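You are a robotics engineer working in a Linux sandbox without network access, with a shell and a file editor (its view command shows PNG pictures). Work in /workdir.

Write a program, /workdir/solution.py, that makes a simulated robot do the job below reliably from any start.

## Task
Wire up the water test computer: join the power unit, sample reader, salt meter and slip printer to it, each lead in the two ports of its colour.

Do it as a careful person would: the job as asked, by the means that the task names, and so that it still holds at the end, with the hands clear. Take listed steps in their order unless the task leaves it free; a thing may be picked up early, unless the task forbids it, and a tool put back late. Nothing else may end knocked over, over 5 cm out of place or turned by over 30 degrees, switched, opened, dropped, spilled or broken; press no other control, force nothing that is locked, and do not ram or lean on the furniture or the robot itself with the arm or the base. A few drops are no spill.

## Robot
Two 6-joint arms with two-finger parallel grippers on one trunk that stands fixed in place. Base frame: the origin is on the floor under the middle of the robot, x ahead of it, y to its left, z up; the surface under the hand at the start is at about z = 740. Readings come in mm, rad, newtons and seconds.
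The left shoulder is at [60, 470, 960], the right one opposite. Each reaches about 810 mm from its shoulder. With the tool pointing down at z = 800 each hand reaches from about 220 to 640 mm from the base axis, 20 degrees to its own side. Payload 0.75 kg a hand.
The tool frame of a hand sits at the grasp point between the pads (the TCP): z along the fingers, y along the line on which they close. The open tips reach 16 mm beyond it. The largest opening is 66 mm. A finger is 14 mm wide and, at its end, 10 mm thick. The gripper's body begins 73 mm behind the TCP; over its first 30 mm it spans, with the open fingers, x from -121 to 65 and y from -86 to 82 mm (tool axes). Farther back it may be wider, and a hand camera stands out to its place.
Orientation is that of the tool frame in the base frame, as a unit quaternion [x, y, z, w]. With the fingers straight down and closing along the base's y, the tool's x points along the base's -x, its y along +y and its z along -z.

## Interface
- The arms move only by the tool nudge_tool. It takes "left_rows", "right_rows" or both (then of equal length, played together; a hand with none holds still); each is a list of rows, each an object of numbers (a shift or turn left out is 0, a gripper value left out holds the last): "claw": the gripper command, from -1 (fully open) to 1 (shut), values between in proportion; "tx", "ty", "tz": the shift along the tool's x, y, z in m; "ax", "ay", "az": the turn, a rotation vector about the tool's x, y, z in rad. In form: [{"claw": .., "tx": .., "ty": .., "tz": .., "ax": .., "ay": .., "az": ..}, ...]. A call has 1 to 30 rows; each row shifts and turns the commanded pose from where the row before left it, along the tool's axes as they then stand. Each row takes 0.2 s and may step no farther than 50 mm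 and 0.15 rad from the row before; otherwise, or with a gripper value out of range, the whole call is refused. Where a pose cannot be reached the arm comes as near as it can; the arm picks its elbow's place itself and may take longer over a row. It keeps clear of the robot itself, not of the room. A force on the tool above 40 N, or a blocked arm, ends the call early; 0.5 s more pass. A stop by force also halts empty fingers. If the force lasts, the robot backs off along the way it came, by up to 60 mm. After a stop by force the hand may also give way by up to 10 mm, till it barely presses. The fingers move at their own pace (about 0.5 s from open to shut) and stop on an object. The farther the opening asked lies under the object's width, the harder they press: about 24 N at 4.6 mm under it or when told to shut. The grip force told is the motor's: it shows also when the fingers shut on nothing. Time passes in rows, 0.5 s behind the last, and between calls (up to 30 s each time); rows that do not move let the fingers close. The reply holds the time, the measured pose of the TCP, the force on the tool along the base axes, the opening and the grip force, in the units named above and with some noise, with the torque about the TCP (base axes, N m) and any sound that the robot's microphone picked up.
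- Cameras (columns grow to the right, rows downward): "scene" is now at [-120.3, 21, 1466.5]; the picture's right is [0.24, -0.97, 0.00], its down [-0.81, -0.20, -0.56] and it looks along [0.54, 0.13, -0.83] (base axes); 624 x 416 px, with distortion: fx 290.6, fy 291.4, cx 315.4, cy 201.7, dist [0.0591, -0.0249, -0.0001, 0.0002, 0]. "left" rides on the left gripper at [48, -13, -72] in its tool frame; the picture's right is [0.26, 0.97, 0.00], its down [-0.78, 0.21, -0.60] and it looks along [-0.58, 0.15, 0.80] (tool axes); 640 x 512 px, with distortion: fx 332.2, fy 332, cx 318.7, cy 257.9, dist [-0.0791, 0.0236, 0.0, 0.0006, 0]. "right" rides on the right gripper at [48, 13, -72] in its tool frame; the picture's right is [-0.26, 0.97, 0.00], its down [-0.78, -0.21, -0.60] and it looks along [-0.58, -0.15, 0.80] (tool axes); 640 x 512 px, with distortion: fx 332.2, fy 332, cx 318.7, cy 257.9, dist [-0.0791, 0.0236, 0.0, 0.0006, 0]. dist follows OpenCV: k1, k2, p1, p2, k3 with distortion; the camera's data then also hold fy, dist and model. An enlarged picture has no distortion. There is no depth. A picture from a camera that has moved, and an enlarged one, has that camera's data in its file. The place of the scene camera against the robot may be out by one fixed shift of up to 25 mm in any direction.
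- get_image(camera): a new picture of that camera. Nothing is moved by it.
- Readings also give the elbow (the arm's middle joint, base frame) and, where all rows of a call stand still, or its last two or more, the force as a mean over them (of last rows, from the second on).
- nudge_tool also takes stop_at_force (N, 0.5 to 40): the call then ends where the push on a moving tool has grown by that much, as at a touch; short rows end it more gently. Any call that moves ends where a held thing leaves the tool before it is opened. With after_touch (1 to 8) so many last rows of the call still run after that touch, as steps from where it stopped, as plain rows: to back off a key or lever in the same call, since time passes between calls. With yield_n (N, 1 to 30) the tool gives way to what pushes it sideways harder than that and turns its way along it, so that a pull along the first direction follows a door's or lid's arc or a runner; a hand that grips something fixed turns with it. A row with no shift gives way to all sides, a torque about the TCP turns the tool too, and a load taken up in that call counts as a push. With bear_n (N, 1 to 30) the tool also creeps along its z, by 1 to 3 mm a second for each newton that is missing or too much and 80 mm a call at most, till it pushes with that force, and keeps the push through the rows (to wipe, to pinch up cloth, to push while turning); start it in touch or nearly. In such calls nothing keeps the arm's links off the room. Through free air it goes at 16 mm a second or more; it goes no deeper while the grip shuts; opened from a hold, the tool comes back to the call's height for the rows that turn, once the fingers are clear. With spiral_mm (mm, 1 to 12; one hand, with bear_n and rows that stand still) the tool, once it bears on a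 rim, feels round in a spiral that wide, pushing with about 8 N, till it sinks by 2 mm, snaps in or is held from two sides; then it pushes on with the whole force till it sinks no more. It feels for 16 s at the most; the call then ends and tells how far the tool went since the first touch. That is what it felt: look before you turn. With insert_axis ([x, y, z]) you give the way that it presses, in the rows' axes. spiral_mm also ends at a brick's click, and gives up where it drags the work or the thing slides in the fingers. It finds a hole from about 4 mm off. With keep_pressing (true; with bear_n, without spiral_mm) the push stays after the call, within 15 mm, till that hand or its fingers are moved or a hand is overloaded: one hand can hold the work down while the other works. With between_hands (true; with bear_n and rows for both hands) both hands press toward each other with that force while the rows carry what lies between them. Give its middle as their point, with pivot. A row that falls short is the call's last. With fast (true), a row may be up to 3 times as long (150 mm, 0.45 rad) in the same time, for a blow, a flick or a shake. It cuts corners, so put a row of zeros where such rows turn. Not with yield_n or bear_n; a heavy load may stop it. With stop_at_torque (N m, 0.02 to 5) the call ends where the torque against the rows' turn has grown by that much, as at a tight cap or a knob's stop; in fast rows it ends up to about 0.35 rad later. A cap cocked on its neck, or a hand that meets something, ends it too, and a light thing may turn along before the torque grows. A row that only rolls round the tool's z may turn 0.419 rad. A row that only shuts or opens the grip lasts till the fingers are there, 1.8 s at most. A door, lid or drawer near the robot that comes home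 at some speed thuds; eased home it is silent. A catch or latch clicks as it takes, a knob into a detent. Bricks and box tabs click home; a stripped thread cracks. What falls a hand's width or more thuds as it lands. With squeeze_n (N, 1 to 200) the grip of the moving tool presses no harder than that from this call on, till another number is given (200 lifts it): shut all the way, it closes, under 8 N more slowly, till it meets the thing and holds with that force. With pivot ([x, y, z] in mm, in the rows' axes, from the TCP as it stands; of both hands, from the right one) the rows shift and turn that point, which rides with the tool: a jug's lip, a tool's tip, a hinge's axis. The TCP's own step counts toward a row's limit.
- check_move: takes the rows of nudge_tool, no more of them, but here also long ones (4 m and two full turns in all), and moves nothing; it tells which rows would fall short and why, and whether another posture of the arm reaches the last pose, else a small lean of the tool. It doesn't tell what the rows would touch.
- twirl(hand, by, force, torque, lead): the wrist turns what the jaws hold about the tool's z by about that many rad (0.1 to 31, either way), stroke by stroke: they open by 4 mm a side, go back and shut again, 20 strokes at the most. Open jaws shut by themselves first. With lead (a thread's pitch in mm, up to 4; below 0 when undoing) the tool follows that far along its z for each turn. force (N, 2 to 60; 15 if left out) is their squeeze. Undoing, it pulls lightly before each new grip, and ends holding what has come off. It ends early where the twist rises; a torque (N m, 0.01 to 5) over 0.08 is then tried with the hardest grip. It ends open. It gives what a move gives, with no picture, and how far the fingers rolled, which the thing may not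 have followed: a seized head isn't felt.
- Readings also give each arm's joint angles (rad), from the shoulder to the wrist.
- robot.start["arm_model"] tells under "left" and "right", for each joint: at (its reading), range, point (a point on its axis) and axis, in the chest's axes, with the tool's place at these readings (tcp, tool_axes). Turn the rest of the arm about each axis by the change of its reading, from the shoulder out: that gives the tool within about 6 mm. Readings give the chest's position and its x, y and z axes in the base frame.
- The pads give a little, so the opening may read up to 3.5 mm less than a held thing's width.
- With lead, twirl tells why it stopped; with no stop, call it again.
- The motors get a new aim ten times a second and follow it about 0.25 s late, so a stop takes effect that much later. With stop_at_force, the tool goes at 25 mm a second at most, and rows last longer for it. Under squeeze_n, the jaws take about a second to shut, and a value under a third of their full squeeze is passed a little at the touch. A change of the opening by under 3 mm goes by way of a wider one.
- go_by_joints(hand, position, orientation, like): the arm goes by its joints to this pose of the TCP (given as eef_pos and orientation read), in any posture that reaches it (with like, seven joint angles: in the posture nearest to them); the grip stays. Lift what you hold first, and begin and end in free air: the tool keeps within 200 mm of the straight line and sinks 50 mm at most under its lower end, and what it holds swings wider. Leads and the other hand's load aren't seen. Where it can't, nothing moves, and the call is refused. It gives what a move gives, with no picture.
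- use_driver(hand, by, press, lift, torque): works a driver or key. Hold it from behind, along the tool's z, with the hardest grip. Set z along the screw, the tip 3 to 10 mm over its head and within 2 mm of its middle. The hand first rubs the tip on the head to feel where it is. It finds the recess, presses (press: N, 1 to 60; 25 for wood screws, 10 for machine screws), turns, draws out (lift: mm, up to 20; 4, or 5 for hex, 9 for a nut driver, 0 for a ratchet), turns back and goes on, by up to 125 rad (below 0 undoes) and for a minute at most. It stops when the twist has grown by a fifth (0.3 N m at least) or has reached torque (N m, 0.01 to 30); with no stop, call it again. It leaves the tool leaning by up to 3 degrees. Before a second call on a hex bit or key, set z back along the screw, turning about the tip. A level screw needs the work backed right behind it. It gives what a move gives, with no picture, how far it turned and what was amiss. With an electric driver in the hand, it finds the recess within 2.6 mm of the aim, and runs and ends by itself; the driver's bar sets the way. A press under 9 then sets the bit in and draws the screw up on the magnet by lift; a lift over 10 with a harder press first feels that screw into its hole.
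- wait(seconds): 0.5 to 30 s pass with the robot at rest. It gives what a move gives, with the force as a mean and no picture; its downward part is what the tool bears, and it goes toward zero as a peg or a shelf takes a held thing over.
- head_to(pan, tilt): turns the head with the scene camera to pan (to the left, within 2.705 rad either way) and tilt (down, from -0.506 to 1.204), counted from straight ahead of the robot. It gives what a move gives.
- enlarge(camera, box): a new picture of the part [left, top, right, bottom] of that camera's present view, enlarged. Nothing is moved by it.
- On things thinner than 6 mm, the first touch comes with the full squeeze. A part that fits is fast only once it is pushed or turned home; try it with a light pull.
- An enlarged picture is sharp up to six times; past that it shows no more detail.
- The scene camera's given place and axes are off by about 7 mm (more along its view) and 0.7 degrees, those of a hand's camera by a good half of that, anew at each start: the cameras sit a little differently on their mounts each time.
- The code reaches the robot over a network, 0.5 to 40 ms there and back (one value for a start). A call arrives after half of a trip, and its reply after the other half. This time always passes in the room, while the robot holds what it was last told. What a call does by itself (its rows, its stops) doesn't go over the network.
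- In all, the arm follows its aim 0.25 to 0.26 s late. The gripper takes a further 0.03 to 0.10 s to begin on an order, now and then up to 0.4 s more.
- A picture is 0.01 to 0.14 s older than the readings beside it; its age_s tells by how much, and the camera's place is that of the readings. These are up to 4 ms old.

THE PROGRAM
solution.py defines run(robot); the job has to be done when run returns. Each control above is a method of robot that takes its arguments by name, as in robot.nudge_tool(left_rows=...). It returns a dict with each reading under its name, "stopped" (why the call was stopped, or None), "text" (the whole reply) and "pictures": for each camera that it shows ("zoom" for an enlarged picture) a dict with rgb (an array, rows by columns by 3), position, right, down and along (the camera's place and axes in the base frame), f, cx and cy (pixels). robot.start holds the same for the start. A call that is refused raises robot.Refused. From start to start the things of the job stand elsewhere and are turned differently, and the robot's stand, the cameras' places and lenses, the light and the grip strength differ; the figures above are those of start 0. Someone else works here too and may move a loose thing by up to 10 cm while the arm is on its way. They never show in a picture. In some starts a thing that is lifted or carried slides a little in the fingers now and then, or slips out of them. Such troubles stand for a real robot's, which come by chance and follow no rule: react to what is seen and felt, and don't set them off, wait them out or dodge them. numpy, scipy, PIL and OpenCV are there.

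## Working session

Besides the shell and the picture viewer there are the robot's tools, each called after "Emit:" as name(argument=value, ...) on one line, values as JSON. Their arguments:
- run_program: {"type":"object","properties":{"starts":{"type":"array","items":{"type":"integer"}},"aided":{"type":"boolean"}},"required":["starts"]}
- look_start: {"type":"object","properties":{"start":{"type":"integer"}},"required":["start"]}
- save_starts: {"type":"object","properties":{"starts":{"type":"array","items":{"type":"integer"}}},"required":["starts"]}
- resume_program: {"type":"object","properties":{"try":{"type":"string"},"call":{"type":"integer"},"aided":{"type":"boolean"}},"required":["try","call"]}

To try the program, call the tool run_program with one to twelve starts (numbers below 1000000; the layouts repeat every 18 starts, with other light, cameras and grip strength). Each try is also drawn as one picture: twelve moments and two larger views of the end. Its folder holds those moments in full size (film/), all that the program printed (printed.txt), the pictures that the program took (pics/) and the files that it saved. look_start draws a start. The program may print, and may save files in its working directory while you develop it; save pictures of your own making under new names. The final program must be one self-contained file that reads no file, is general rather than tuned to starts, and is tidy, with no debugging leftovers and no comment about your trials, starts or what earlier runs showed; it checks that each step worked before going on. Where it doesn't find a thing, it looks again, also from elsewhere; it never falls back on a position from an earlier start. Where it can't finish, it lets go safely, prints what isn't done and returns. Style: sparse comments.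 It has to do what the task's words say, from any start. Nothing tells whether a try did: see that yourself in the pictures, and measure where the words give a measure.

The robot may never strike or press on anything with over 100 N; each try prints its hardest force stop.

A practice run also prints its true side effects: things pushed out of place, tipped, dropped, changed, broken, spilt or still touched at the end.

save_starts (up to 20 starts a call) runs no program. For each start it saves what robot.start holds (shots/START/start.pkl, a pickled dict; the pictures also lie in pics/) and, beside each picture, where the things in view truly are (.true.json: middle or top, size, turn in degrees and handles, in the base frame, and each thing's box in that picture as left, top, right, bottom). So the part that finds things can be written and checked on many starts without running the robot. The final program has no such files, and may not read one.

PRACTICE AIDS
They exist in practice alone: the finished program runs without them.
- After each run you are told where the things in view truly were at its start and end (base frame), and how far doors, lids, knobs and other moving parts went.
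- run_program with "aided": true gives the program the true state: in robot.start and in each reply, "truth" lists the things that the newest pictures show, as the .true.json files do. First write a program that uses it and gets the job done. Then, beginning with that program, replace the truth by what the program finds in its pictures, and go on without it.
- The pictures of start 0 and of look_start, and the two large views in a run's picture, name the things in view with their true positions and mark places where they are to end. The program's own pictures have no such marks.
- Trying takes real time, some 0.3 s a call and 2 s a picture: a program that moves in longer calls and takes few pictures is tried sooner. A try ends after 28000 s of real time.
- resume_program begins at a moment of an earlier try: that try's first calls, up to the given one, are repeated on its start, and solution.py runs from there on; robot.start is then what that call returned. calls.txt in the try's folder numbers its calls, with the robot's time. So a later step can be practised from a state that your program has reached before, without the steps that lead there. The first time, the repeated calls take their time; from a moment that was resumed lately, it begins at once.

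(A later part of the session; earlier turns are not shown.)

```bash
    if not 12.5 < arm.width < 19.3:
        raise Trouble(f"the fingers did not close cleanly on the {colour} plug")
    held = inv(arm.tool) @ plug
    forward = unit(held[:3, 0] * [1, 0, 1])
    arm.held = pose(held[:3, 3] * [1, 0, 1], np.column_stack([forward, np.cross(unit(np.cross(forward, [0, held[1, 1], 0])), forward), unit(np.cross(forward, [0, held[1, 1], 0]))]))
    bench.sightings = [s for s in bench.sightings if s[0] != colour]
    return arm.width < 15.4


def lay_down(arm, spot):
    target = arm.frame @ spot @ inv(arm.held)
    arm.travel(raised(target, 10))
    arm.move(raised(target, -2), pace=6)
    arm.drive([arm.tool])
    arm.grip(32)
    arm.move(raised(arm.tool, 40))


def line_up(bench, arm, port):
    """Brings the pin to the mouth of the port, by sight of both. Gives the port's pose."""
    colour, place = port.colour, arm.frame @ port.place
    at = lambda gap: place @ shift(-gap - BODY[0] - PIN[colour][0]) @ inv(arm.held)
    arm.travel(at(STAND_OFF))
    plug = arm.tool @ arm.held
    fit = fit_held(arm.look(plug[:3, 3], 36), colour, plug, search=True)
    note("held", to_vector(inv(plug) @ fit.pose), fit.support, fit.count)
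    if fit.support > 0.45:
        arm.held = inv(arm.tool) @ fit.pose
    for radius, reach in ((50, 16), (110, 45)):
        view = arm.look(place[:3, 3], radius)
        view.hide_plug(arm.tool @ arm.held, colour)
        fit = fit_port(view, colour, place, reach, (reach, reach, reach, 3, 3, 6))
        note("port", to_vector(inv(place) @ fit.pose), fit.support, fit.count)
        if fit.support > 0.55:
            break
    else:
        raise Trouble(f"{port} is not where it was seen")
    place = fit.pose
    port.place = pose(port.place[:3, 3]) @ turn(z=heading(place))
    if strain(bench, arm, port.place @ inv(level(place)) @ at(-PIN[colour][0]))[0] > 2 * AWKWARD:
        raise Trouble(f"the {colour} plug sits badly in the fingers")
    for gap in (24, 11, 4):
        arm.move(at(gap))
        view = arm.look(apply(place, [-16 - gap / 2, 0, 0]), 34 + gap / 2)
        plug = arm.tool @ arm.held
        fit = fit_held(view, colour, plug)
        slid = distance(*(T @ shift(BODY[0] + PIN[colour][0]) for T in (plug, fit.pose)))
        note("held", to_vector(inv(plug) @ fit.pose), fit.support, fit.count, slid)
        if fit.support > 0.7 and slid > 1.2:
            arm.held = inv(arm.tool) @ fit.pose
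        view.hide_plug(arm.tool @ arm.held, colour)
        fit = fit_port(view, colour, place, 5, (4, 4, 4, 2, 2, 2))
        note("near", to_vector(inv(place) @ fit.pose), fit.support, fit.count, "tip", to_vector(inv(fit.pose) @ arm.tool @ arm.held @ shift(BODY[0] + PIN[colour][0])))
        if fit.support > 0.55:
            place = fit.pose
    arm.settle(at(2.5), (2.2, 1.0, 1.0))
    return place


def insert(bench, arm, port):
    """Pushes the held plug in till it snaps, and lets go."""
    for attempt in range(3):
        place = line_up(bench, arm, port)
        axis = (arm.tool[:3, :3].T @ place[:3, 0]).tolist()
        gap = lambda: -apply(inv(place) @ arm.tool @ arm.held, [BODY[0], 0, 0])[0]
        arm.snapped = False
        for force in (12, 18, 24):
            arm.send([{}] * 5, bear_n=force, spiral_mm=3 + attempt, insert_axis=axis)
            note("push", force, gap(), arm.snapped)
            if arm.snapped or gap() > PIN[port.colour][0] - 2.5:
                break
        if arm.snapped:
            port.filled = True
            arm.frame = pose(place[:3, 3] - port.place[:3, 3])
            arm.drive([arm.tool])
            arm.grip(32)
            arm.move(raised(arm.tool, 40))
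            return
        arm.move(shift(*(-(30 - gap()) * place[:3, 0])) @ arm.tool, pace=6)
    raise Trouble(f"the plug did not snap into {port}")


def recover(bench, arm):
    """Lays down whatever is held, clear of the devices, and parks the arm."""
    try:
        if arm.held is not None:
            plug = inv(arm.frame) @ level(arm.tool @ arm.held)
            back = shift(min(0, -80 - bench.depth(plug[:3, 3])))
            arm.move(back @ arm.tool, pace=8)
            lay_down(arm, raised(back @ plug, TABLE + BODY[2] - plug[2, 3]))
    except Trouble:
        pass
    for _ in range(3):
        try:
            arm.grip(34)
            return arm.park()
        except Trouble:
            continue
E
cat > src/f_job.py <<'E'


AWKWARD = 10.0
PORT_TILTS = (14, 20, 26, 32, 38, 44)
RELAY_TILTS = (-15, 0, 14, 26, 38)
LEAD_REACH = 400.0


class Job:
    def __init__(self, robot):
        self.arms = [Arm(robot, side) for side in ("left", "right")]
        self.bench = Bench(robot, self.arms)
        self.relayed = None
        self.unhookings = 0
        self.order = list(COLOURS)
        self.apart = self.tangled = None

    def cost(self, arm, tools):
        cost = strain(self.bench, arm, tools)
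        return cost + 100 * (cost > AWKWARD)

    def direct_ways(self, plugs, port):
        """Each arm and grasp, with what it costs to take each of these plugs straight to the port."""
        for arm, tilt in itertools.product(self.arms, PORT_TILTS):
            grasp = grasp_frame(tilt)
            at_port = self.cost(arm, [port.place @ shift(-gap) @ grasp for gap in (BODY[0], STAND_OFF + 25)]).max()
            if at_port < 150:
                yield at_port + self.cost(arm, plugs @ grasp) + ((tilt - 17) / 16) ** 2, arm, grasp

    def relay_ways(self, plug, port, wanted=None):
        """Each arm and grasp, with the best spot to lay the plug down at and the cost of that."""
        spots, costs = self.bench.clear_spots()
        ends = [p.place for p in self.bench.ports_of(port.colour) if p.filled] + self.bench.loose[port.colour]
        costs += excess((distance(spots, max(ends, key=lambda T: distance(T, plug))) - LEAD_REACH + 60) / 20)
        costs += distance(spots, plug) / 150
        if wanted:
            costs += wanted(spots)
        else:
            costs += np.min([np.full(len(spots), 300)] + [way[0] for way in self.direct_ways(spots, port)], 0)
        best = np.argsort(costs)[:1500]
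        spots, costs = spots[best], costs[best] + excess((np.abs(heading(spots[best]) - heading(plug)) - 120) / 10) * 0
        for arm, tilt, flip in itertools.product(self.arms, RELAY_TILTS, (0, 180)):
            grasp = grasp_frame(tilt, flip)
            at_plug = self.cost(arm, plug @ grasp)[0]
            if at_plug < 100:
                swing = np.abs(wrap(heading(spots) + flip) - wrap(heading(plug) + flip))
                total = costs + 3 * self.cost(arm, spots @ grasp) ** 1 + 300 * (swing > 160)
                yield at_plug + total.min() + ((tilt - 14) / 16) ** 2 + flip / 90 + 6, arm, grasp, spots[np.argmin(total)]

    def plan(self, plug, port, wanted=None):
        """The arm, its grasp, and the spot to relay the plug to if it cannot go straight to the port."""
        ways = [] if wanted else [(cost[0], arm, grasp, None) for cost, arm, grasp in self.direct_ways(plug[None], port) if cost[0] < 100]
        if min((way[0] for way in ways), default=np.inf) > 7 or port.failures > 2:
            ways += self.relay_ways(plug, port, wanted)
        luck = np.random.default_rng(port.failures)
        ways.sort(key=lambda way: way[0] + luck.uniform(0, 2 * port.failures))
        for cost, arm, grasp, spot in ways[:10]:
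            goal = port.place @ shift(-BODY[0]) if spot is None else spot
            start, end = (arm.frame @ T @ grasp for T in (plug, goal))
            if arm.can_follow([raised(start, 60), start, raised(start, 60), raised(end, 30), end]):
                note("plan", str(port), plug, arm.side, "tilt", np.degrees(np.arcsin(grasp[0, 2])), "cost", cost, "spot", spot)
                return arm, grasp, spot
        raise Trouble(f"no arm reaches the {port.colour} plug")

    def carry(self, plug, port, wanted=None):
        arm, grasp, spot = self.plan(plug, port, wanted)
        self.relayed = None
        try:
            on_side = pick(self.bench, arm, port.colour, plug, grasp, port.failures)
            if on_side: note("ON SIDE")
            if spot is None:
                insert(self.bench, arm, port)
            else:
                lay_down(arm, spot)
                self.relayed = None if wanted else (spot, port)
        except Trouble:
            recover(self.bench, arm)
            raise

    def far_pair(self):
        """The two leads whose ports lie farthest apart: hooked together, they would not reach."""
        spans = {c: [p.place[1, 3] for p in self.bench.ports_of(c)] for c in COLOURS if self.bench.ports_of(c)}
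        pairs = [pair for pair in itertools.combinations(spans, 2)
                 if max(spans[pair[0]][0] - spans[pair[1]][1], spans[pair[1]][0] - spans[pair[0]][1]) > 100]
        return pairs[0] if pairs else None

    def inner_end(self, colour, other):
        """The lead's loose plug and open port on the side of the other lead."""
        side = -1 if self.bench.ports_of(other)[0].place[1, 3] > self.bench.ports_of(colour)[0].place[1, 3] else 0
        return self.bench.loose[colour][side], [p for p in self.bench.ports_of(colour) if not p.filled][side]

    def untangle(self):
        """The move that frees the first of the two far leads from the second, if it needs one."""
        first, second = self.apart
        if not (self.bench.loose[first] and self.bench.loose[second]):
            return None
        uppers = [upper for upper, _ in self.bench.crossings(self.apart)]
        note("crossings", uppers)
        if len(set(uppers)) == 2 and self.unhookings < 3:
            self.unhookings += 1
            upper, lower = self.apart if uppers[0] == first else self.apart[::-1]
            plug, port = self.inner_end(upper, lower)
            across = inv(self.inner_end(lower, upper)[0])
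            side = -np.sign((across @ plug)[1, 3])
            return plug, port, lambda spots: ((side * (across @ spots)[:, 1, 3] - 70) / 8) ** 2
        if uppers.count(second) % 2:
            return self.inner_end(second, first)
        return None

    def next_move(self):
        """Each lead's short way first; the leads are then completed in the order of their devices."""
        bench, moves = self.bench, []
        if self.relayed:
            spot, port = self.relayed
            for plug in bench.loose[port.colour]:
                if distance(plug, spot) < 50 and not port.filled:
                    return plug, port
        if self.tangled:
            move = self.untangle()
            if move and move[1].failures < 4:
                return move
            self.tangled = False
        for rank, colour in enumerate(COLOURS):
            plugs, ports = bench.loose[colour], [p for p in bench.ports_of(colour) if not p.filled]
            pairs = zip(plugs, ports) if len(plugs) == len(ports) else itertools.product(plugs, ports)
            turn_of = rank + 1 if len(ports) == 1 else 0
            if self.apart and colour == self.apart[1]:
                turn_of = max(turn_of, COLOURS.index(self.apart[0]) + 1.5)
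            moves += [(1000 * turn_of + distance(plug, port.place) + 5000 * (port.failures // 3), plug, port)
                      for plug, port in pairs if port.failures < 8]
        return min(moves, key=lambda move: move[0])[1:] if moves else None

    def work(self):
        bench = self.bench
        for arm in self.arms:
            arm.park()
        for arm in self.arms:
            arm.calibrate()
            arm.park()
        bench.find_ports()
        for arm in self.arms:
            register(bench, arm)
            arm.park()
        self.apart = self.far_pair()
        self.tangled = self.apart is not None
        idle = 0
        for _ in range(45):
            move = None
            try:
                bench.survey()
                move = self.next_move()
                if move:
                    self.carry(*move)
            except Trouble as trouble:
                print(f"Trouble: {trouble}.")
                if move:
                    move[1].failures += 1
                else:
                    for arm in self.arms:
                        recover(bench, arm)
                continue
            idle = 0 if move else idle + 1
            if idle > 2 or idle and all(p.filled for p in bench.ports):
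                return

    def report(self):
        missing = [str(p) for p in self.bench.ports if not p.filled]
        missing += [f"the {c} ports (not found)" for c in COLOURS if not self.bench.ports_of(c)]
        print("Not done: no plug in " + ", ".join(missing) + "." if missing else "All four leads are plugged in.")


def run(robot):
    job = Job(robot)
    try:
        job.work()
    except Trouble as trouble:
        print(f"Trouble: {trouble}.")
    for arm in job.arms:
        recover(job.bench, arm)
    job.report()
E
rm src/d_task.py
python3 - <<'E'
s=open('/workdir/src/e_hands.py').read()
s=s.replace('''        cost = clutter + 1000 * ~fits + np.abs(np.abs(places) - 24) / 4 + 8 * (places * (-1) ** wary > 0) * (wary > 1 or 1)
        cost += 6 * (places > 0) + 40 * (np.abs(places) < 14)
        start = places[np.argmin(cost)]
''','''        start = places[np.argmin(clutter + 1000 * ~fits + np.abs(places - (24 if wary % 3 == 2 else -27)) / 2)]
''')
s=s.replace('''    held = inv(arm.tool) @ plug
    forward = unit(held[:3, 0] * [1, 0, 1])
    arm.held = pose(held[:3, 3] * [1, 0, 1], np.column_stack([forward, np.cross(unit(np.cross(forward, [0, held[1, 1], 0])), forward), unit(np.cross(forward, [0, held[1, 1], 0]))]))
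''','''    # The pads centre the plug and square it up.
    off = to_vector(grasp @ inv(arm.tool) @ plug)
    arm.held = inv(grasp) @ from_vector(off * [1, 0, 1, 0, 1, 0])
''')
open('/workdir/src/e_hands.py','w').write(s)
s=open('/workdir/src/f_job.py').read()
s=s.replace("costs[best] + excess((np.abs(heading(spots[best]) - heading(plug)) - 120) / 10) * 0","costs[best]").replace("3 * self.cost(arm, spots @ grasp) ** 1","2 * self.cost(arm, spots @ grasp)").replace("        self.order = list(COLOURS)\n","")
open('/workdir/src/f_job.py','w').write(s)
s=open('/workdir/src/z_debug.py').read()
s=s.replace('''            if n in ("nudge_tool", "go_by_joints", "wait") and extra(out): note("!!", extra(out))''','''            if n in ("nudge_tool", "go_by_joints", "wait") and extra(out): note("!!", str(extra(out)).replace("; the commanded pose is now the measured one", "")[:260])
            if n == "check_move" and "short" in out["text"]: note("check", out["text"][:130])
            if n == "enlarge" and k["camera"] == "scene": pickle.dump(_last[0], open("dbg/s%03d.pkl" % _calls[0], "wb"))''')
s=s.replace('''[-600:])''','''[-900:])''')
open('/workdir/src/z_debug.py','w').write(s)
s=open('/workdir/lib.py').read()
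s=s.replace("[a-c]_*.py","[a-y]_*.py").replace("from mont import mont","from mont import mont\ndef note(*a): pass")
open('/workdir/lib.py','w').write(s)
E
./build.sh; cat > t7.py <<'E'
from lib import *
import json,time
class R:
    Refused=Exception
    def check_move(self,**k): return {'text':''}
DEV={'black':'power unit','blue':'sample reader','red':'salt meter','yellow':'slip printer'}
for s in range(18):
    r=R(); r.start=pickle.load(open(f'shots/{s}/start.pkl','rb')); job=Job(r); b=job.bench
    T={}
    for f in glob.glob(f'shots/{s}/pics/*.true.json'):
        for t in json.load(open(f))['things']: T.setdefault(t['name'],{})[tuple(t['centre'])]=t
    P=lambda t: pose(t['centre'])@turn(z=t['yaw']+90)
    C=P(list(T['test computer'].values())[0]); C[2,3]=780
    for c,o,d in (('black',93,390),('red',31,-222),('blue',-31,240),('yellow',-93,-375)):
        p=Port(c,C@shift(-75,o)); p.on_computer=True; b.ports.append(p)
        D=P(list(T[DEV[c]].values())[0])@shift(-75) if DEV[c] in T else pose((C[0,3]-80,C[1,3]+d,0)); D[2,3]=780
        b.ports.append(Port(c,D))
    o='%2d'%s
    for c in COLOURS:
        plugs=sorted((P(t)@shift(-4) for t in T[c+' plug'].values()),key=lambda T:T[1,3])
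        for plug,port in zip(plugs,b.ports_of(c)):
            w=sorted(job.direct_ways(plug[None],port),key=lambda w:w[0][0])
            if w and w[0][0][0]<100: o+=' %s%d:%-4.1f'%(w[0][1].side[0],round(np.degrees(np.arcsin(w[0][2][0,2]))),w[0][0][0])
            else:
                k=min((strain(b,a,port.place@shift(-15)@grasp_frame(t))[0],a.side[0],t) for a in job.arms for t in PORT_TILTS)
                o+=' *%s%d:%-3.0f'%(k[1],k[2],k[0])
        o+=' |'
    print(o)
E
python3 t7.py
```

```text
 0 l20:0.0  l14:0.1  | l20:17.8 l14:0.3  | r20:0.0  *l20:0   | r20:0.0  *r32:0   |
 1 l20:0.0  l14:0.5  | l14:0.9  l14:0.8  | r26:1.1  *l20:0   | r20:0.0  l20:0.2  |
 2 l26:0.5  l14:0.1  | l32:2.9  l14:4.1  | r14:1.8  r38:7.4  | r20:0.0  r20:0.0  |
 3 l26:0.3  l26:0.3  | *r20:0   l20:0.0  | *r32:0   r20:9.6  | r14:0.5  r20:0.0  |
 4 l20:0.0  l20:0.6  | l20:9.5  l20:0.1  | r20:2.4  *l20:0   | r20:0.0  r32:1.3  |
 5 l20:0.0  *l20:0   | l26:5.6  l14:1.9  | r20:2.2  *l20:0   | r20:0.0  r26:0.3  |
 6 l20:0.0  l20:4.3  | l38:2.6  l14:0.2  | r14:0.6  *l20:0   | r20:0.0  r38:2.7  |
 7 l14:0.1  l14:0.2  | l26:0.7  l20:0.0  | *r20:0   *l20:0   | *r20:0   r14:9.6  |
 8 l20:0.0  l20:8.5  | *r20:0   l14:0.5  | r14:0.5  r26:8.6  | r20:1.5  r20:0.0  |
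 9 l20:0.0  l20:0.0  | l26:3.5  l14:0.6  | r20:0.0  *l20:0   | r20:0.0  *r44:2   |
10 l20:0.0  l20:0.6  | *r32:0   l14:0.1  | r14:1.4  *l32:0   | r20:0.0  r20:0.0  |
11 l20:0.0  l14:0.1  | l14:10.1 l14:0.4  | r20:1.7  *l20:0   | r20:0.0  r38:4.5  |
12 l26:0.3  l20:0.0  | r38:5.1  l20:0.0  | r20:1.2  r26:1.3  | r20:0.1  r20:0.0  |
13 l20:0.0  l20:2.2  | l32:6.2  l14:2.4  | r20:0.0  r38:3.0  | r20:0.2  *r20:0   |
14 l20:0.0  l14:0.1  | l20:0.0  l14:0.6  | r26:9.0  *l20:0   | r20:0.0  l32:0.9  |
15 l38:11.1 l14:0.1  | l14:1.2  l14:2.6  | r20:0.1  *l20:0   | r20:0.0  l38:1.9  |
16 l20:0.0  l14:0.1  | l20:3.4  l14:0.1  | r20:10.0 *l20:0   | r20:0.0  r32:1.6  |
17 l20:0.0  l20:0.1  | l20:0.0  l14:2.5  | r20:0.0  l44:6.2  | r20:0.0  l32:1.3  |
```

```bash
cd /workdir && cat build.sh && wc -l src/*.py && cat src/a_geom.py
```

```text
#!/bin/bash
cd /workdir; cat src/[a-y]_*.py src/z_debug.py > solution.py; python3 -m py_compile solution.py
  115 src/a_geom.py
  427 src/b_vision.py
  209 src/c_arm.py
  143 src/d_bench.py
  173 src/e_hands.py
  179 src/f_job.py
   76 src/z_debug.py
 1322 total
"""Wires up the water test computer: eight plugs into the ports of their colours."""
import itertools

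import cv2
import numpy as np
from scipy import ndimage
from scipy.spatial.transform import Rotation

TABLE = 740.0
DEVICES = {"black": "power unit", "blue": "sample reader", "red": "salt meter", "yellow": "slip printer"}
COLOURS = tuple(DEVICES)
DEVICE_TOP = {"black": 826, "blue": 843, "red": 820, "yellow": 870}
COMPUTER_TOP = 815

# Plug frame: origin in the middle of the body, x toward the pin, z up.
BODY = np.array([15.0, 9.0, 7.5])
BODY_ROUND = 2.9
BOOT = ((-15.0, 4.87), (-25.0, 3.13))
PIN = {"black": (10.0, 2.3, 2.3), "red": (14.0, 1.8, 1.8), "blue": (9.0, 6.0, 2.3), "yellow": (13.0, 6.0, 4.0)}
FLAT_PINS = ("blue", "yellow")

# Port frame: origin in the middle of the hole's mouth, x into the device, z up.
DISC = 15.0
PORT_HEIGHT = 40.0
HOLE = {"black": (3.2, 3.2), "red": (2.2, 2.2), "blue": (6.5, 2.8), "yellow": (6.5, 4.5)}

# Finger corners as (x, outward from the pad, z) in the tool frame: at the tip, and 40 mm behind it.
FINGER = np.array([[5, 0, 16], [-5, 0, 16], [5, 1.5, 16], [-5, 1.5, 16],
                   [12.8, 3.7, -24], [-19, 3.7, -24], [12.8, 19.5, -24], [-12.8, 19.5, -24]])
HAND = np.array([(x, y, z) for z, xs in ((-73, np.linspace(-121, 65, 13)), (-125, (-121, 75)))
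                 for x in xs for y in (-86, -30, 30, 86)])

# Points at a lead's height all over the table.
MAP_STEP = 1.5
MAP = np.stack(np.meshgrid(np.arange(100, 620, MAP_STEP), np.arange(-600, 660, MAP_STEP), [TABLE + 3], indexing="ij"), -1)[:, :, 0]


class Trouble(Exception):
    """A step did not work out."""


def pose(position=(0, 0, 0), axes=None):
    T = np.eye(4)
    T[:3, 3] = position
    if axes is not None:
        T[:3, :3] = axes
    return T


def turn(x=0.0, y=0.0, z=0.0):
    return pose(axes=Rotation.from_euler("xyz", [x, y, z], degrees=True).as_matrix())


def shift(x=0.0, y=0.0, z=0.0):
    return pose((x, y, z))


def inv(T):
    return pose(-T[:3, :3].T @ T[:3, 3], T[:3, :3].T)


def apply(T, points):
    if T.ndim > 2:
        return points @ T[:, :3, :3].transpose(0, 2, 1) + T[:, None, :3, 3]
    return np.asarray(points, float) @ T[:3, :3].T + T[:3, 3]


def to_vector(T):
    return np.r_[T[:3, 3], Rotation.from_matrix(T[:3, :3]).as_rotvec()]


def from_vector(v):
    return pose(v[:3], Rotation.from_rotvec(v[3:]).as_matrix())


def heading(T):
    return np.degrees(np.arctan2(T[..., 1, 0], T[..., 0, 0]))


def wrap(degrees):
    return (degrees + 180) % 360 - 180


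def unit(v):
    return v / np.maximum(np.linalg.norm(v, axis=-1, keepdims=True), 1e-9)


def hand_axes(yaw, tilt):
    """Fingers down, leaning forward by tilt toward the heading yaw."""
    return turn(z=yaw) @ turn(y=180 - tilt)


def ring(count):
    angles = np.arange(count) * 2 * np.pi / count
    return np.column_stack([np.cos(angles), np.sin(angles)])


def corners(half):
    return np.array(list(itertools.product((-1, 1), repeat=3))) * np.asarray(half, float)


def raised(T, height):
    return shift(z=height) @ T


def level(T):
    return pose(T[:3, 3]) @ turn(z=heading(T))


def distance(a, b):
    return np.linalg.norm(a[..., :3, 3] - b[..., :3, 3], axis=-1)


def excess(x):
    return np.maximum(x, 0) ** 2
```

```bash
cd /workdir && cat src/b_vision.py
```

```text
class View:
    """An enlarged (undistorted) picture, white-balanced, with the camera's pose."""

    def __init__(self, picture, camera=None):
        self.f = picture["f"]
        self.centre = np.array([picture["cx"], picture["cy"]])
        self.given = pose(picture["position"], Rotation.from_matrix(
            np.column_stack([picture["right"], picture["down"], picture["along"]])).as_matrix())
        self.camera = self.given if camera is None else camera
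        rgb = cv2.GaussianBlur(picture["rgb"].astype(np.float32), (0, 0), 1.0)
        sample = rgb[::4, ::4].reshape(-1, 3) + 1
        sample = sample[sample.mean(1) > np.percentile(sample.mean(1), 30)]
        chroma = np.log(sample[:, ::2] / sample[:, 1:2])
        cast = np.median(chroma, 0)
        for width in (0.3, 0.15, 0.1):
            near = np.linalg.norm(chroma - cast, axis=1) < width
            cast = np.median(chroma[near], 0) if near.any() else cast
        self.rgb = rgb / np.exp([cast[0], 0, cast[1]]).astype(np.float32)
        self.grey = self.rgb.mean(2)
        self.size = np.array(self.grey.shape[::-1])
        self.hidden = np.zeros(self.grey.shape, np.uint8)

    def project(self, points):
        c = apply(inv(self.camera), points)
        return c[..., :2] / np.maximum(c[..., 2:], 1) * self.f + self.centre

    def scale(self, points):
        """Pixels per mm at these points."""
        return self.f / np.maximum(apply(inv(self.camera), points)[..., 2], 1)

    def ray(self, pixels):
        flat = (np.asarray(pixels, float) - self.centre) / self.f
        return np.concatenate([flat, np.ones_like(flat[..., :1])], -1) @ self.camera[:3, :3].T

    def at_height(self, pixels, z):
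        ray, eye = self.ray(pixels), self.camera[:3, 3]
        return eye + ray * (z - eye[2]) / np.minimum(ray[..., 2:], -1e-3)

    def shows(self, pixels):
        inside = np.all((pixels > 3) & (pixels < self.size - 4), -1)
        return inside & (sample_at(self.hidden, pixels) == 0)

    def hide_fingers(self, tool, width):
        for side in (-1, 1):
            c = finger(side, width)
            pixels = self.project(apply(tool, np.vstack([c[:4], c[:4] + 1.5 * (c[4:] - c[:4])])))
            cv2.fillConvexPoly(self.hidden, cv2.convexHull(pixels.astype(np.int32)), 255)
        margin = int(1.0 * self.scale(tool[:3, 3])) | 1
        self.hidden = cv2.dilate(self.hidden, np.ones((margin, margin), np.uint8))

    def hide_plug(self, T, colour):
        for solid in plug_solids(self, T, colour):
            outline = cv2.convexHull(self.project(apply(T, solid)).astype(np.int32))
            cv2.fillConvexPoly(self.hidden, outline, 255)
            cv2.polylines(self.hidden, [outline], True, 255, int(1.6 * self.scale(T[:3, 3])) + 1)

    def tint(self, colour):
        """An image that is high on that colour and falls off at its edge."""
        r, g, b = np.moveaxis(self.rgb, -1, 0)
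        if colour == "black":
            return -self.grey
        return {"red": r - np.maximum(g, b), "blue": b - np.maximum(r, g) / 2 - r / 2,
                "yellow": np.minimum(r, g) - b}[colour]

    def likeness(self, colour, dark=0.69):
        """From 0 to 1, how much each pixel looks like a lead of that colour."""
        if colour != "black":
            return np.clip((self.tint(colour) / (self.rgb.max(2) + 15) - 0.12) / 0.2, 0, 1)
        small = cv2.resize(self.grey, None, fx=0.125, fy=0.125, interpolation=cv2.INTER_AREA)
        span = int(np.clip(self.scale(self.at_height(self.size / 2, TABLE)) * 6, 5, 41)) | 1
        ground = ndimage.grey_closing(np.pad(small, span), span)[span:-span, span:-span]
        ground = cv2.resize(ndimage.grey_erosion(ground, 3), tuple(self.size), interpolation=cv2.INTER_LINEAR)
        dull = np.clip((0.35 - np.ptp(self.rgb, axis=2) / (self.rgb.max(2) + 15)) / 0.1, 0, 1)
        return np.clip((dark - self.grey / (ground + 1)) / 0.14, 0, 1) * dull


def sample_at(image, pixels):
    pixels = np.asarray(pixels)
    return ndimage.map_coordinates(image, [pixels[..., 1], pixels[..., 0]], order=1, mode="nearest")


def finger(side, width):
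    return (FINGER + [0, width / 2, 0]) * [1, side, 1]


def find_edges(image, pixels, normals, reach):
    """Offset along each normal to where the image falls most steeply, and by how much it falls."""
    steps = np.arange(-np.ceil(reach) - 2, np.ceil(reach) + 2.1, 0.5)
    profile = sample_at(image, pixels[:, None] + steps[None, :, None] * normals[:, None])
    fall, steps = profile[:, :-6] - profile[:, 6:], steps[3:-3]
    best = np.argmax((fall * np.exp(-0.5 * (steps / (1.2 * reach)) ** 2))[:, 1:-1], 1) + 1
    rows = np.arange(len(best))
    for _ in range(3):
        climb = (fall[rows, best + 1] > fall[rows, best]).astype(int) - (fall[rows, best - 1] > fall[rows, best])
        best = np.clip(best + climb, 1, len(steps) - 2)
    a, b, c = (fall[rows, best + k] for k in (-1, 0, 1))
    peak = (b >= a) & (b >= c)
    return steps[best] + np.clip(0.25 * (c - a) / np.maximum(2 * b - a - c, 1e-6), -0.5, 0.5), b * peak


class Fit:
    """A pose moved till a model's outlines lie on the picture's edges.

    parts holds (view, image, outline); outline(view, pose) gives model points and their outward
    image normals. prior is the expected pose, spread its doubt in mm and degrees along its own axes.
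    """

    def __init__(self, start, parts, spread, reaches=(3, 2, 1.2, 0.8, 0.5, 0.5), prior=None):
        prior = start if prior is None else prior
        pull = 1 / np.r_[spread[:3], np.radians(spread[3:])]
        self.pose, self.count, self.support, self.doubt = start, 0, 0.0, np.array(spread, float)
        for reach in reaches:
            slopes, gaps, weights = (np.concatenate(x) for x in zip(*(self.measure(*p, reach) for p in parts)))
            if len(gaps) < 8:
                self.count, self.support = 0, 0.0
                return
            off, step = to_vector(inv(prior) @ self.pose), np.zeros(6)
            for tolerance in reach * np.array([0.6, 0.4, 0.3, 0.2, 0.2]):
                w = weights / (1 + ((gaps - slopes @ step) / tolerance) ** 2) ** 2 / (0.1 + 0.3 * reach) ** 2
                system = slopes.T @ (slopes * w[:, None]) + np.diag(pull ** 2)
                step = np.linalg.solve(system, slopes.T @ (w * gaps) - pull ** 2 * off)
            self.pose = self.pose @ from_vector(step)
        self.count = len(gaps)
        self.support = float(np.mean((weights > 0.25) * np.exp(-0.5 * ((gaps - slopes @ step) / 0.25) ** 2)))
        self.doubt = np.sqrt(np.diag(np.linalg.inv(system))) * np.repeat([1, np.degrees(1)], 3)

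    def measure(self, view, image, outline, reach):
        points, normals = outline(view, self.pose)
        seen = view.shows(view.project(apply(self.pose, points)))
        points, normals = points[seen], normals[seen]
        if len(points) < 3:
            return np.zeros((0, 6)), np.zeros(0), np.zeros(0)
        pixels = view.project(apply(self.pose, points))
        scale = view.scale(apply(self.pose, points).mean(0))
        offsets, strengths = find_edges(image, pixels, normals, max(reach * scale, 1.5))
        moved = [view.project(apply(self.pose @ from_vector(1e-4 * e), points)) - pixels for e in np.eye(6)]
        slopes = np.column_stack([np.sum(m * normals, 1) for m in moved]) / 1e-4
        weights = np.clip(strengths / max(0.5 * np.percentile(strengths, 70), 6), 0, 1) ** 2
        weights *= view.shows(pixels + offsets[:, None] * normals)
        return slopes / scale, offsets / scale, weights


def along_edges(view, T, edges, inside, spacing=1.0):
    """Points along straight model edges, with image normals that point away from the point inside."""
    points, normals = [], []
    for a, b in edges:
        count = max(1, int(round(np.linalg.norm(b - a) / spacing)))
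        pa, pb, pc = view.project(apply(T, [a, b, inside]))
        normal = unit((pb - pa)[::-1] * [1, -1])
        points.append(a + (b - a) * (np.arange(count)[:, None] + 0.5) / count)
        normals.append(np.tile(normal * np.sign(normal @ (pa - pc)), (count, 1)))
    return np.vstack(points), np.vstack(normals)


def finger_outline(width):
    def outline(view, T):
        found = []
        for side in (-1, 1):
            c = finger(side, width)
            edges = [(c[0], c[2]), (c[1], c[1] + 0.6 * (c[5] - c[1])), (c[2], c[2] + 0.6 * (c[6] - c[2]))]
            if side * inv(T)[1] @ view.camera[:, 3] < width / 2 - 3:
                edges.append((c[0], c[1]))
            found.append(along_edges(view, T, edges, c[[0, 1, 2, 5, 6]].mean(0)))
        return tuple(np.vstack(x) for x in zip(*found))
    return outline


def plug_solids(view, T, colour):
    """Point clouds whose hulls are the body, the boot, the lead's first stretch and the pin."""
    eye = unit(apply(inv(T), view.camera[:3, 3]))
    across = unit(np.cross(eye, [0.8, 0.6, 0]))
    ball = ring(12) @ np.array([across, np.cross(eye, across)]) * BODY_ROUND
    body = (corners(BODY - BODY_ROUND)[:, None] + ball).reshape(-1, 3)
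    boot, lead = (np.vstack([np.column_stack([np.full(12, x), ring(12) * r]) for x, r in ends])
                  for ends in (BOOT, ((BOOT[1][0], 3.5), (-45, 4.0))))
    length, wide, high = PIN[colour]
    return body, boot, lead, corners((length / 2, wide, high)) + [BODY[0] + length / 2, 0, 0]


def hull(pixels):
    return cv2.convexHull(pixels.astype(np.float32), returnPoints=False).ravel()


def plug_outline(colour):
    def outline(view, T):
        solids = plug_solids(view, T, colour)
        pixels = [view.project(apply(T, s)) for s in solids]
        orders = [hull(p) for p in pixels]
        margin = 0.6 * view.scale(T[:3, 3])
        from_front = apply(inv(T), view.camera[:3, 3])[0] > BODY[0]
        found = []
        for k in (0, 1):
            loop = solids[k][orders[k]]
            edges = [(a, b) for a, b in zip(loop, np.roll(loop, 1, 0)) if np.linalg.norm(a - b) > 0.5]
            points, normals = along_edges(view, T, edges, loop.mean(0))
            keep = np.ones(len(points), bool)
            for other in (1 - k, 2, 3)[:2 + from_front]:
                shape = pixels[other][orders[other]].astype(np.float32)
                keep &= [cv2.pointPolygonTest(shape, tuple(p), True) < -margin
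                         for p in view.project(apply(T, points))]
            found.append((points[keep], normals[keep]))
        return tuple(np.vstack(x) for x in zip(*found))
    return outline


def oval_outline(wide, high, count):
    def outline(view, T):
        points = np.column_stack([np.zeros(count), ring(count) * [wide, high]])
        pixels = view.project(apply(T, points))
        normals = unit((np.roll(pixels, 1, 0) - np.roll(pixels, -1, 0))[:, ::-1] * [1, -1])
        return points, normals * np.sign(np.sum(normals * (pixels - pixels.mean(0)), 1))[:, None]
    return outline


def hole_outline(colour):
    wide, high = HOLE[colour]
    if colour not in FLAT_PINS:
        return oval_outline(wide, high, 24)
    edges = [(np.array([0, -wide + 0.7, s * high]), np.array([0, wide - 0.7, s * high])) for s in (-1, 1)]
    edges += [(np.array([0, s * wide, -high + 0.7]), np.array([0, s * wide, high - 0.7])) for s in (-1, 1)]
    return lambda view, T: along_edges(view, T, edges, np.zeros(3), 0.5)


def slide(T, parts, offsets):
    """Of the pose shifted by each of these offsets, the one whose outlines meet the most edge."""
    score = np.zeros(len(offsets))
    for view, image, outline in parts:
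        points, normals = outline(view, T)
        blur = max(0.4 * view.scale(T[:3, 3]), 1)
        soft = cv2.GaussianBlur(image, (0, 0), blur)
        slopes = [cv2.Sobel(soft, cv2.CV_32F, *d, scale=blur / 8) for d in ((1, 0), (0, 1))]
        pixels = view.project(apply(T, points)[None] + offsets[:, None])
        seen = view.shows(pixels)
        gx, gy = (sample_at(s, pixels) for s in slopes)
        fall = -(gx * normals[:, 0] + gy * normals[:, 1])
        score += np.sum(seen * np.maximum(fall, 0) ** 3 / (gx ** 2 + gy ** 2 + 1) / (np.abs(fall) + 4), 1)
    return pose(offsets[np.argmax(score)]) @ T


def grid(*spans):
    """All offsets within (reach, step) along each axis."""
    axes = [np.arange(-int(reach / step), int(reach / step) + 1) * step for reach, step in spans]
    return np.stack(np.meshgrid(*axes), -1).reshape(-1, len(spans)).astype(float)


def fit_mount(shots):
    """The hand camera's true place in the tool frame, from (view, opening) pictures of the fingers."""
    parts = [(view, -view.grey, finger_outline(width)) for view, width in shots]
    start = slide(np.eye(4), parts, grid((14, 1.4), (14, 1.4), (14, 1.4)))
    fit = Fit(start, parts, (10, 10, 10, 0.5, 0.5, 0.5), (2, 1.5, 1, 0.6, 0.5, 0.5), np.eye(4))
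    return inv(fit.pose) @ shots[0][0].camera, fit.support


def plug_template(view, T, colour, zoom):
    """Weights round the plug's middle: positive on body, boot and lead, negative just outside."""
    size = int(44 * view.scale(T[:3, 3]) * zoom)
    middle = view.project(T[:3, 3])
    masks = np.zeros((5, 2 * size + 1, 2 * size + 1), np.uint8)
    core = corners((7, 1.3, 1.3)) + [BOOT[1][0] - 7, 0, 0]
    for mask, solid in zip(masks, (*plug_solids(view, T, colour), core)):
        pixels = (view.project(apply(T, solid)) - middle) * zoom + size
        cv2.fillConvexPoly(mask, cv2.convexHull(np.round(pixels * 8).astype(np.int32)), 1, shift=3)
    body, boot, lead, pin, core = masks > 0
    gap = cv2.distanceTransform((~(body | boot)).astype(np.uint8), cv2.DIST_L2, 3) * 44 / size
    rim = (gap > 1) & (gap < 6) & ~lead & ~(pin & (colour == "black"))
    parts = ((0.72, body), (0.16, boot & ~body), (0.12, core & ~body & ~boot), (-0.9, rim))
    return sum(weight * mask / max(mask.sum(), 1) for weight, mask in parts).astype(np.float32)


def search_plugs(view, colour, allowed, spot=None, height=TABLE + BODY[2]):
    """Lying plugs of this colour at allowed places, as (score, pose), the best first."""
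    scale = view.scale(view.at_height(view.size / 2, height) if spot is None else spot)
    zoom = min(1.0, 1.2 / scale)
    small, unknown = (cv2.resize(image.astype(np.float32), None, fx=zoom, fy=zoom, interpolation=cv2.INTER_AREA)
                      for image in (view.likeness(colour) * (view.hidden == 0), view.hidden > 0))
    mass = cv2.GaussianBlur(small, (0, 0), 5 * scale * zoom)
    blob = mass - 0.6 * cv2.GaussianBlur(small, (0, 0), 16 * scale * zoom)
    peaks = np.argwhere((blob == ndimage.maximum_filter(blob, 11)) & (mass > 0.55))
    peaks = peaks[np.argsort(-blob[tuple(peaks.T)])][:, ::-1]
    places = view.at_height((peaks + 0.5) / zoom - 0.5, height)
    pad = int(150 * scale * zoom)
    padded = cv2.copyMakeBorder(small + 0.4 * unknown, pad, pad, pad, pad, cv2.BORDER_CONSTANT, value=0.4)

    def match(peak, place, yaw):
        template = plug_template(view, pose(place) @ turn(z=yaw), colour, zoom)
        play = 12
        low, high = peak + pad - len(template) // 2 - play, peak + pad + len(template) // 2 + play + 1
        scores = cv2.matchTemplate(padded[low[1]:high[1], low[0]:high[0]], template, cv2.TM_CCORR)
        _, score, _, at = cv2.minMaxLoc(scores)
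        return score, pose(view.at_height((peak + at - play + 0.5) / zoom - 0.5, height)) @ turn(z=yaw)

    found = []
    for peak, place in [c for c in zip(peaks, places) if allowed(c[1]) and view.scale(c[1]) < 2.4 * scale][:8]:
        rough = max((match(peak, place, yaw) for yaw in range(0, 360, 15)), key=lambda m: m[0])[1]
        found.append(max((match(peak, place, heading(rough) + d) for d in range(-9, 10, 3)), key=lambda m: m[0]))
    return distinct([f for f in found if f[0] > 0.4], 17)


def distinct(found, gap):
    kept = []
    for item in sorted(found, key=lambda f: -f[0]):
        if all(np.linalg.norm(item[1][:3, 3] - other[1][:3, 3]) > gap for other in kept):
            kept.append(item)
    return kept


def fit_plug(view, colour, guess, spread=(6, 6, 6, 4, 4, 10)):
    parts = [(view, view.tint(colour), plug_outline(colour))]
    return Fit(guess, parts, spread, (4, 3, 2, 1.2, 0.8, 0.5, 0.5))


def fit_held(view, colour, guess, search=False):
    """The plug between the pads, where it can only have slid and pitched."""
    parts = [(view, view.tint(colour), plug_outline(colour))]
    spread, reaches = (3, 0.7, 3, 1, 4, 1), (3, 2, 1.2, 0.8, 0.5, 0.5)
    best = Fit(guess, parts, spread, reaches)
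    if search and best.support < 0.75:
        offsets = grid((12, 1), (0, 1), (9, 1)) @ guess[:3, :3].T
        fits = [Fit(slide(guess @ turn(y=pitch), parts, offsets), parts, spread, reaches[1:]) for pitch in range(-30, 31, 10)]
        best = max([best] + fits, key=lambda fit: fit.support * min(fit.count, 50))
    return best


def clutter_along(view, colour, plug, places):
    """How many square mm of leads the fingers would meet at each of these places along a lying plug."""
    masks = {c: view.likeness(c, 0.58) * (view.hidden == 0) for c in COLOURS}
    view.hide_plug(plug, colour)
    masks[colour] *= view.hidden == 0
    footprint = np.array(list(itertools.product(range(-7, 8), (*range(-19, -12), *range(13, 20)), (-5, 8))), float)
    points = footprint + np.multiply.outer(places, [1, 0, 0])[:, None]
    return sample_at(np.max(list(masks.values()), 0), view.project(apply(plug, points))).sum(1)


def port_parts(view, colour):
    pale = -view.rgb.min(2)
    hole = pale if colour in ("black", "blue", "red") else -view.grey
    return [(view, pale, oval_outline(DISC, DISC, 90)), (view, hole, hole_outline(colour))]


def disc_likeness(view, colour):
    if colour != "black":
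        return view.likeness(colour)
    dull = np.ptp(view.rgb, axis=2) < 0.3 * (view.rgb.max(2) + 15)
    return np.clip(2.2 - 3 * view.grey / np.percentile(view.grey, 85), 0, 1) * dull


def fit_port(view, colour, guess, reach, spread=(15, 15, 15, 5, 5, 6)):
    parts = port_parts(view, colour)
    sight = unit(guess[:3, 3] - view.camera[:3, 3])
    across = unit(np.cross(sight, [0, 0, 1]))
    offsets = grid((reach, 2.5), (reach, 1.0), (reach, 1.0)) @ [sight, across, np.cross(sight, across)]
    start = slide(guess, [(view, parts[0][1], oval_outline(DISC, DISC, 36))], offsets)
    rough = Fit(start, parts[:1], spread, (1.5, 1, 0.7), guess)
    fit = Fit(rough.pose, parts, spread, (0.8, 0.6, 0.5, 0.5), guess)
    within = view.project(apply(fit.pose, np.column_stack([np.zeros(48), ring(48) * 11])))
    within = within[view.shows(within)]
    if fit.count < 30 or len(within) < 8 or np.mean(sample_at(disc_likeness(view, colour), within)) < 0.5:
        fit.support = 0.0
    return fit


def search_ports(view, colour):
    """Free ports of this colour on upright faces toward the robot, as (score, pose)."""
    height = TABLE + PORT_HEIGHT
    pale = view.rgb.min(2)
    inside = disc_likeness(view, colour)
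    middle = view.at_height(view.size / 2, height)
    half = int(18 * view.scale(middle))

    def band(radius):
        mask = np.zeros((2 * half + 1, 2 * half + 1), np.float32)
        pixels = view.project(middle + np.column_stack([np.zeros(48), ring(48) * radius])) - view.project(middle)
        np.add.at(mask, tuple(np.clip(np.round(pixels + half).astype(int), 0, 2 * half).T[::-1]), 1 / 48)
        return mask

    response = cv2.filter2D(pale, -1, band(DISC + 0.7) - band(DISC - 3.5)) * cv2.filter2D(inside, -1, band(11))
    peaks = np.argwhere((response == ndimage.maximum_filter(response, half)) & (response > 5))
    found = []
    for peak in sorted(peaks, key=lambda p: -response[tuple(p)])[:8]:
        guess = pose(view.at_height(peak[::-1], height))
        fit = Fit(guess, [(view, -pale, oval_outline(DISC - 0.4, DISC - 0.4, 48))], (25, 25, 25, 1, 1, 3), (3, 2, 1.5))
        points = np.column_stack([np.zeros(48), ring(48)])
        rim, within = (view.project(apply(fit.pose, points * r)) for r in (DISC + 0.6, DISC - 3.5))
        step = sample_at(pale, rim) - sample_at(pale, within)
        score = np.mean((step > max(0.35 * np.median(step), 12)) * sample_at(inside, within) * view.shows(rim))
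        if score > 0.6:
            found.append((score + 0.2 * fit.support, pose(view.at_height(view.project(fit.pose[:3, 3]), height))))
    return found


def table_map(view, image):
    """The image as seen from straight above, on the points of MAP."""
    return cv2.remap((image * (view.hidden == 0)).astype(np.float32), view.project(MAP).astype(np.float32), None,
                     cv2.INTER_LINEAR)


def map_disc(width):
    return cv2.getStructuringElement(cv2.MORPH_ELLIPSE, (int(width / MAP_STEP) | 1,) * 2)


def search_crossings(view, allowed):
    """Where one lead lies over another, as (upper colour, lower colour, place)."""
    maps = {colour: table_map(view, view.likeness(colour)) for colour in COLOURS}
    bulky = cv2.dilate(np.max([cv2.erode(m, map_disc(13)) for m in maps.values()], 0), map_disc(30)) > 0.6
    maps["black"] *= 1 - cv2.dilate(np.max([maps[colour] for colour in COLOURS[1:]], 0), map_disc(7))
    passes = {}
    for colour in COLOURS:
        thin = cv2.dilate(maps[colour] * allowed(MAP) * ~bulky, map_disc(4))
        passes[colour] = np.zeros(thin.shape, bool)
        for way, radii in itertools.product(ring(48)[:24], ((6, 9, 12, 15), (11, 14, 17, 20))):
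            kernel = np.zeros((31, 31), np.uint8)
            kernel[tuple(np.round(15 + np.outer(np.r_[radii, np.negative(radii)], way) / MAP_STEP).astype(int).T)] = 1
            passes[colour] |= cv2.erode(thin, kernel, borderValue=0) > 0.7
    found = []
    for one, other in itertools.combinations(COLOURS, 2):
        hits = passes[one] & passes[other]
        labels, count = ndimage.label(cv2.dilate(hits.astype(np.uint8), map_disc(8)))
        for spot in (hits & (labels == k) for k in range(1, count + 1)):
            place = MAP[spot].mean(0)
            if spot.sum() < 4 or np.ptp(MAP[spot], axis=0).max() > 22:
                continue
            tint = table_map(view, view.tint(other)) * (np.linalg.norm(MAP - place, axis=-1) < 16)
            pieces = np.bincount(ndimage.label(tint > 0.55 * tint.max(), np.ones((3, 3)))[0].ravel())[1:]
            found.append((one, other, place) if np.sum(pieces > 3) > 1 else (other, one, place))
    return found
```

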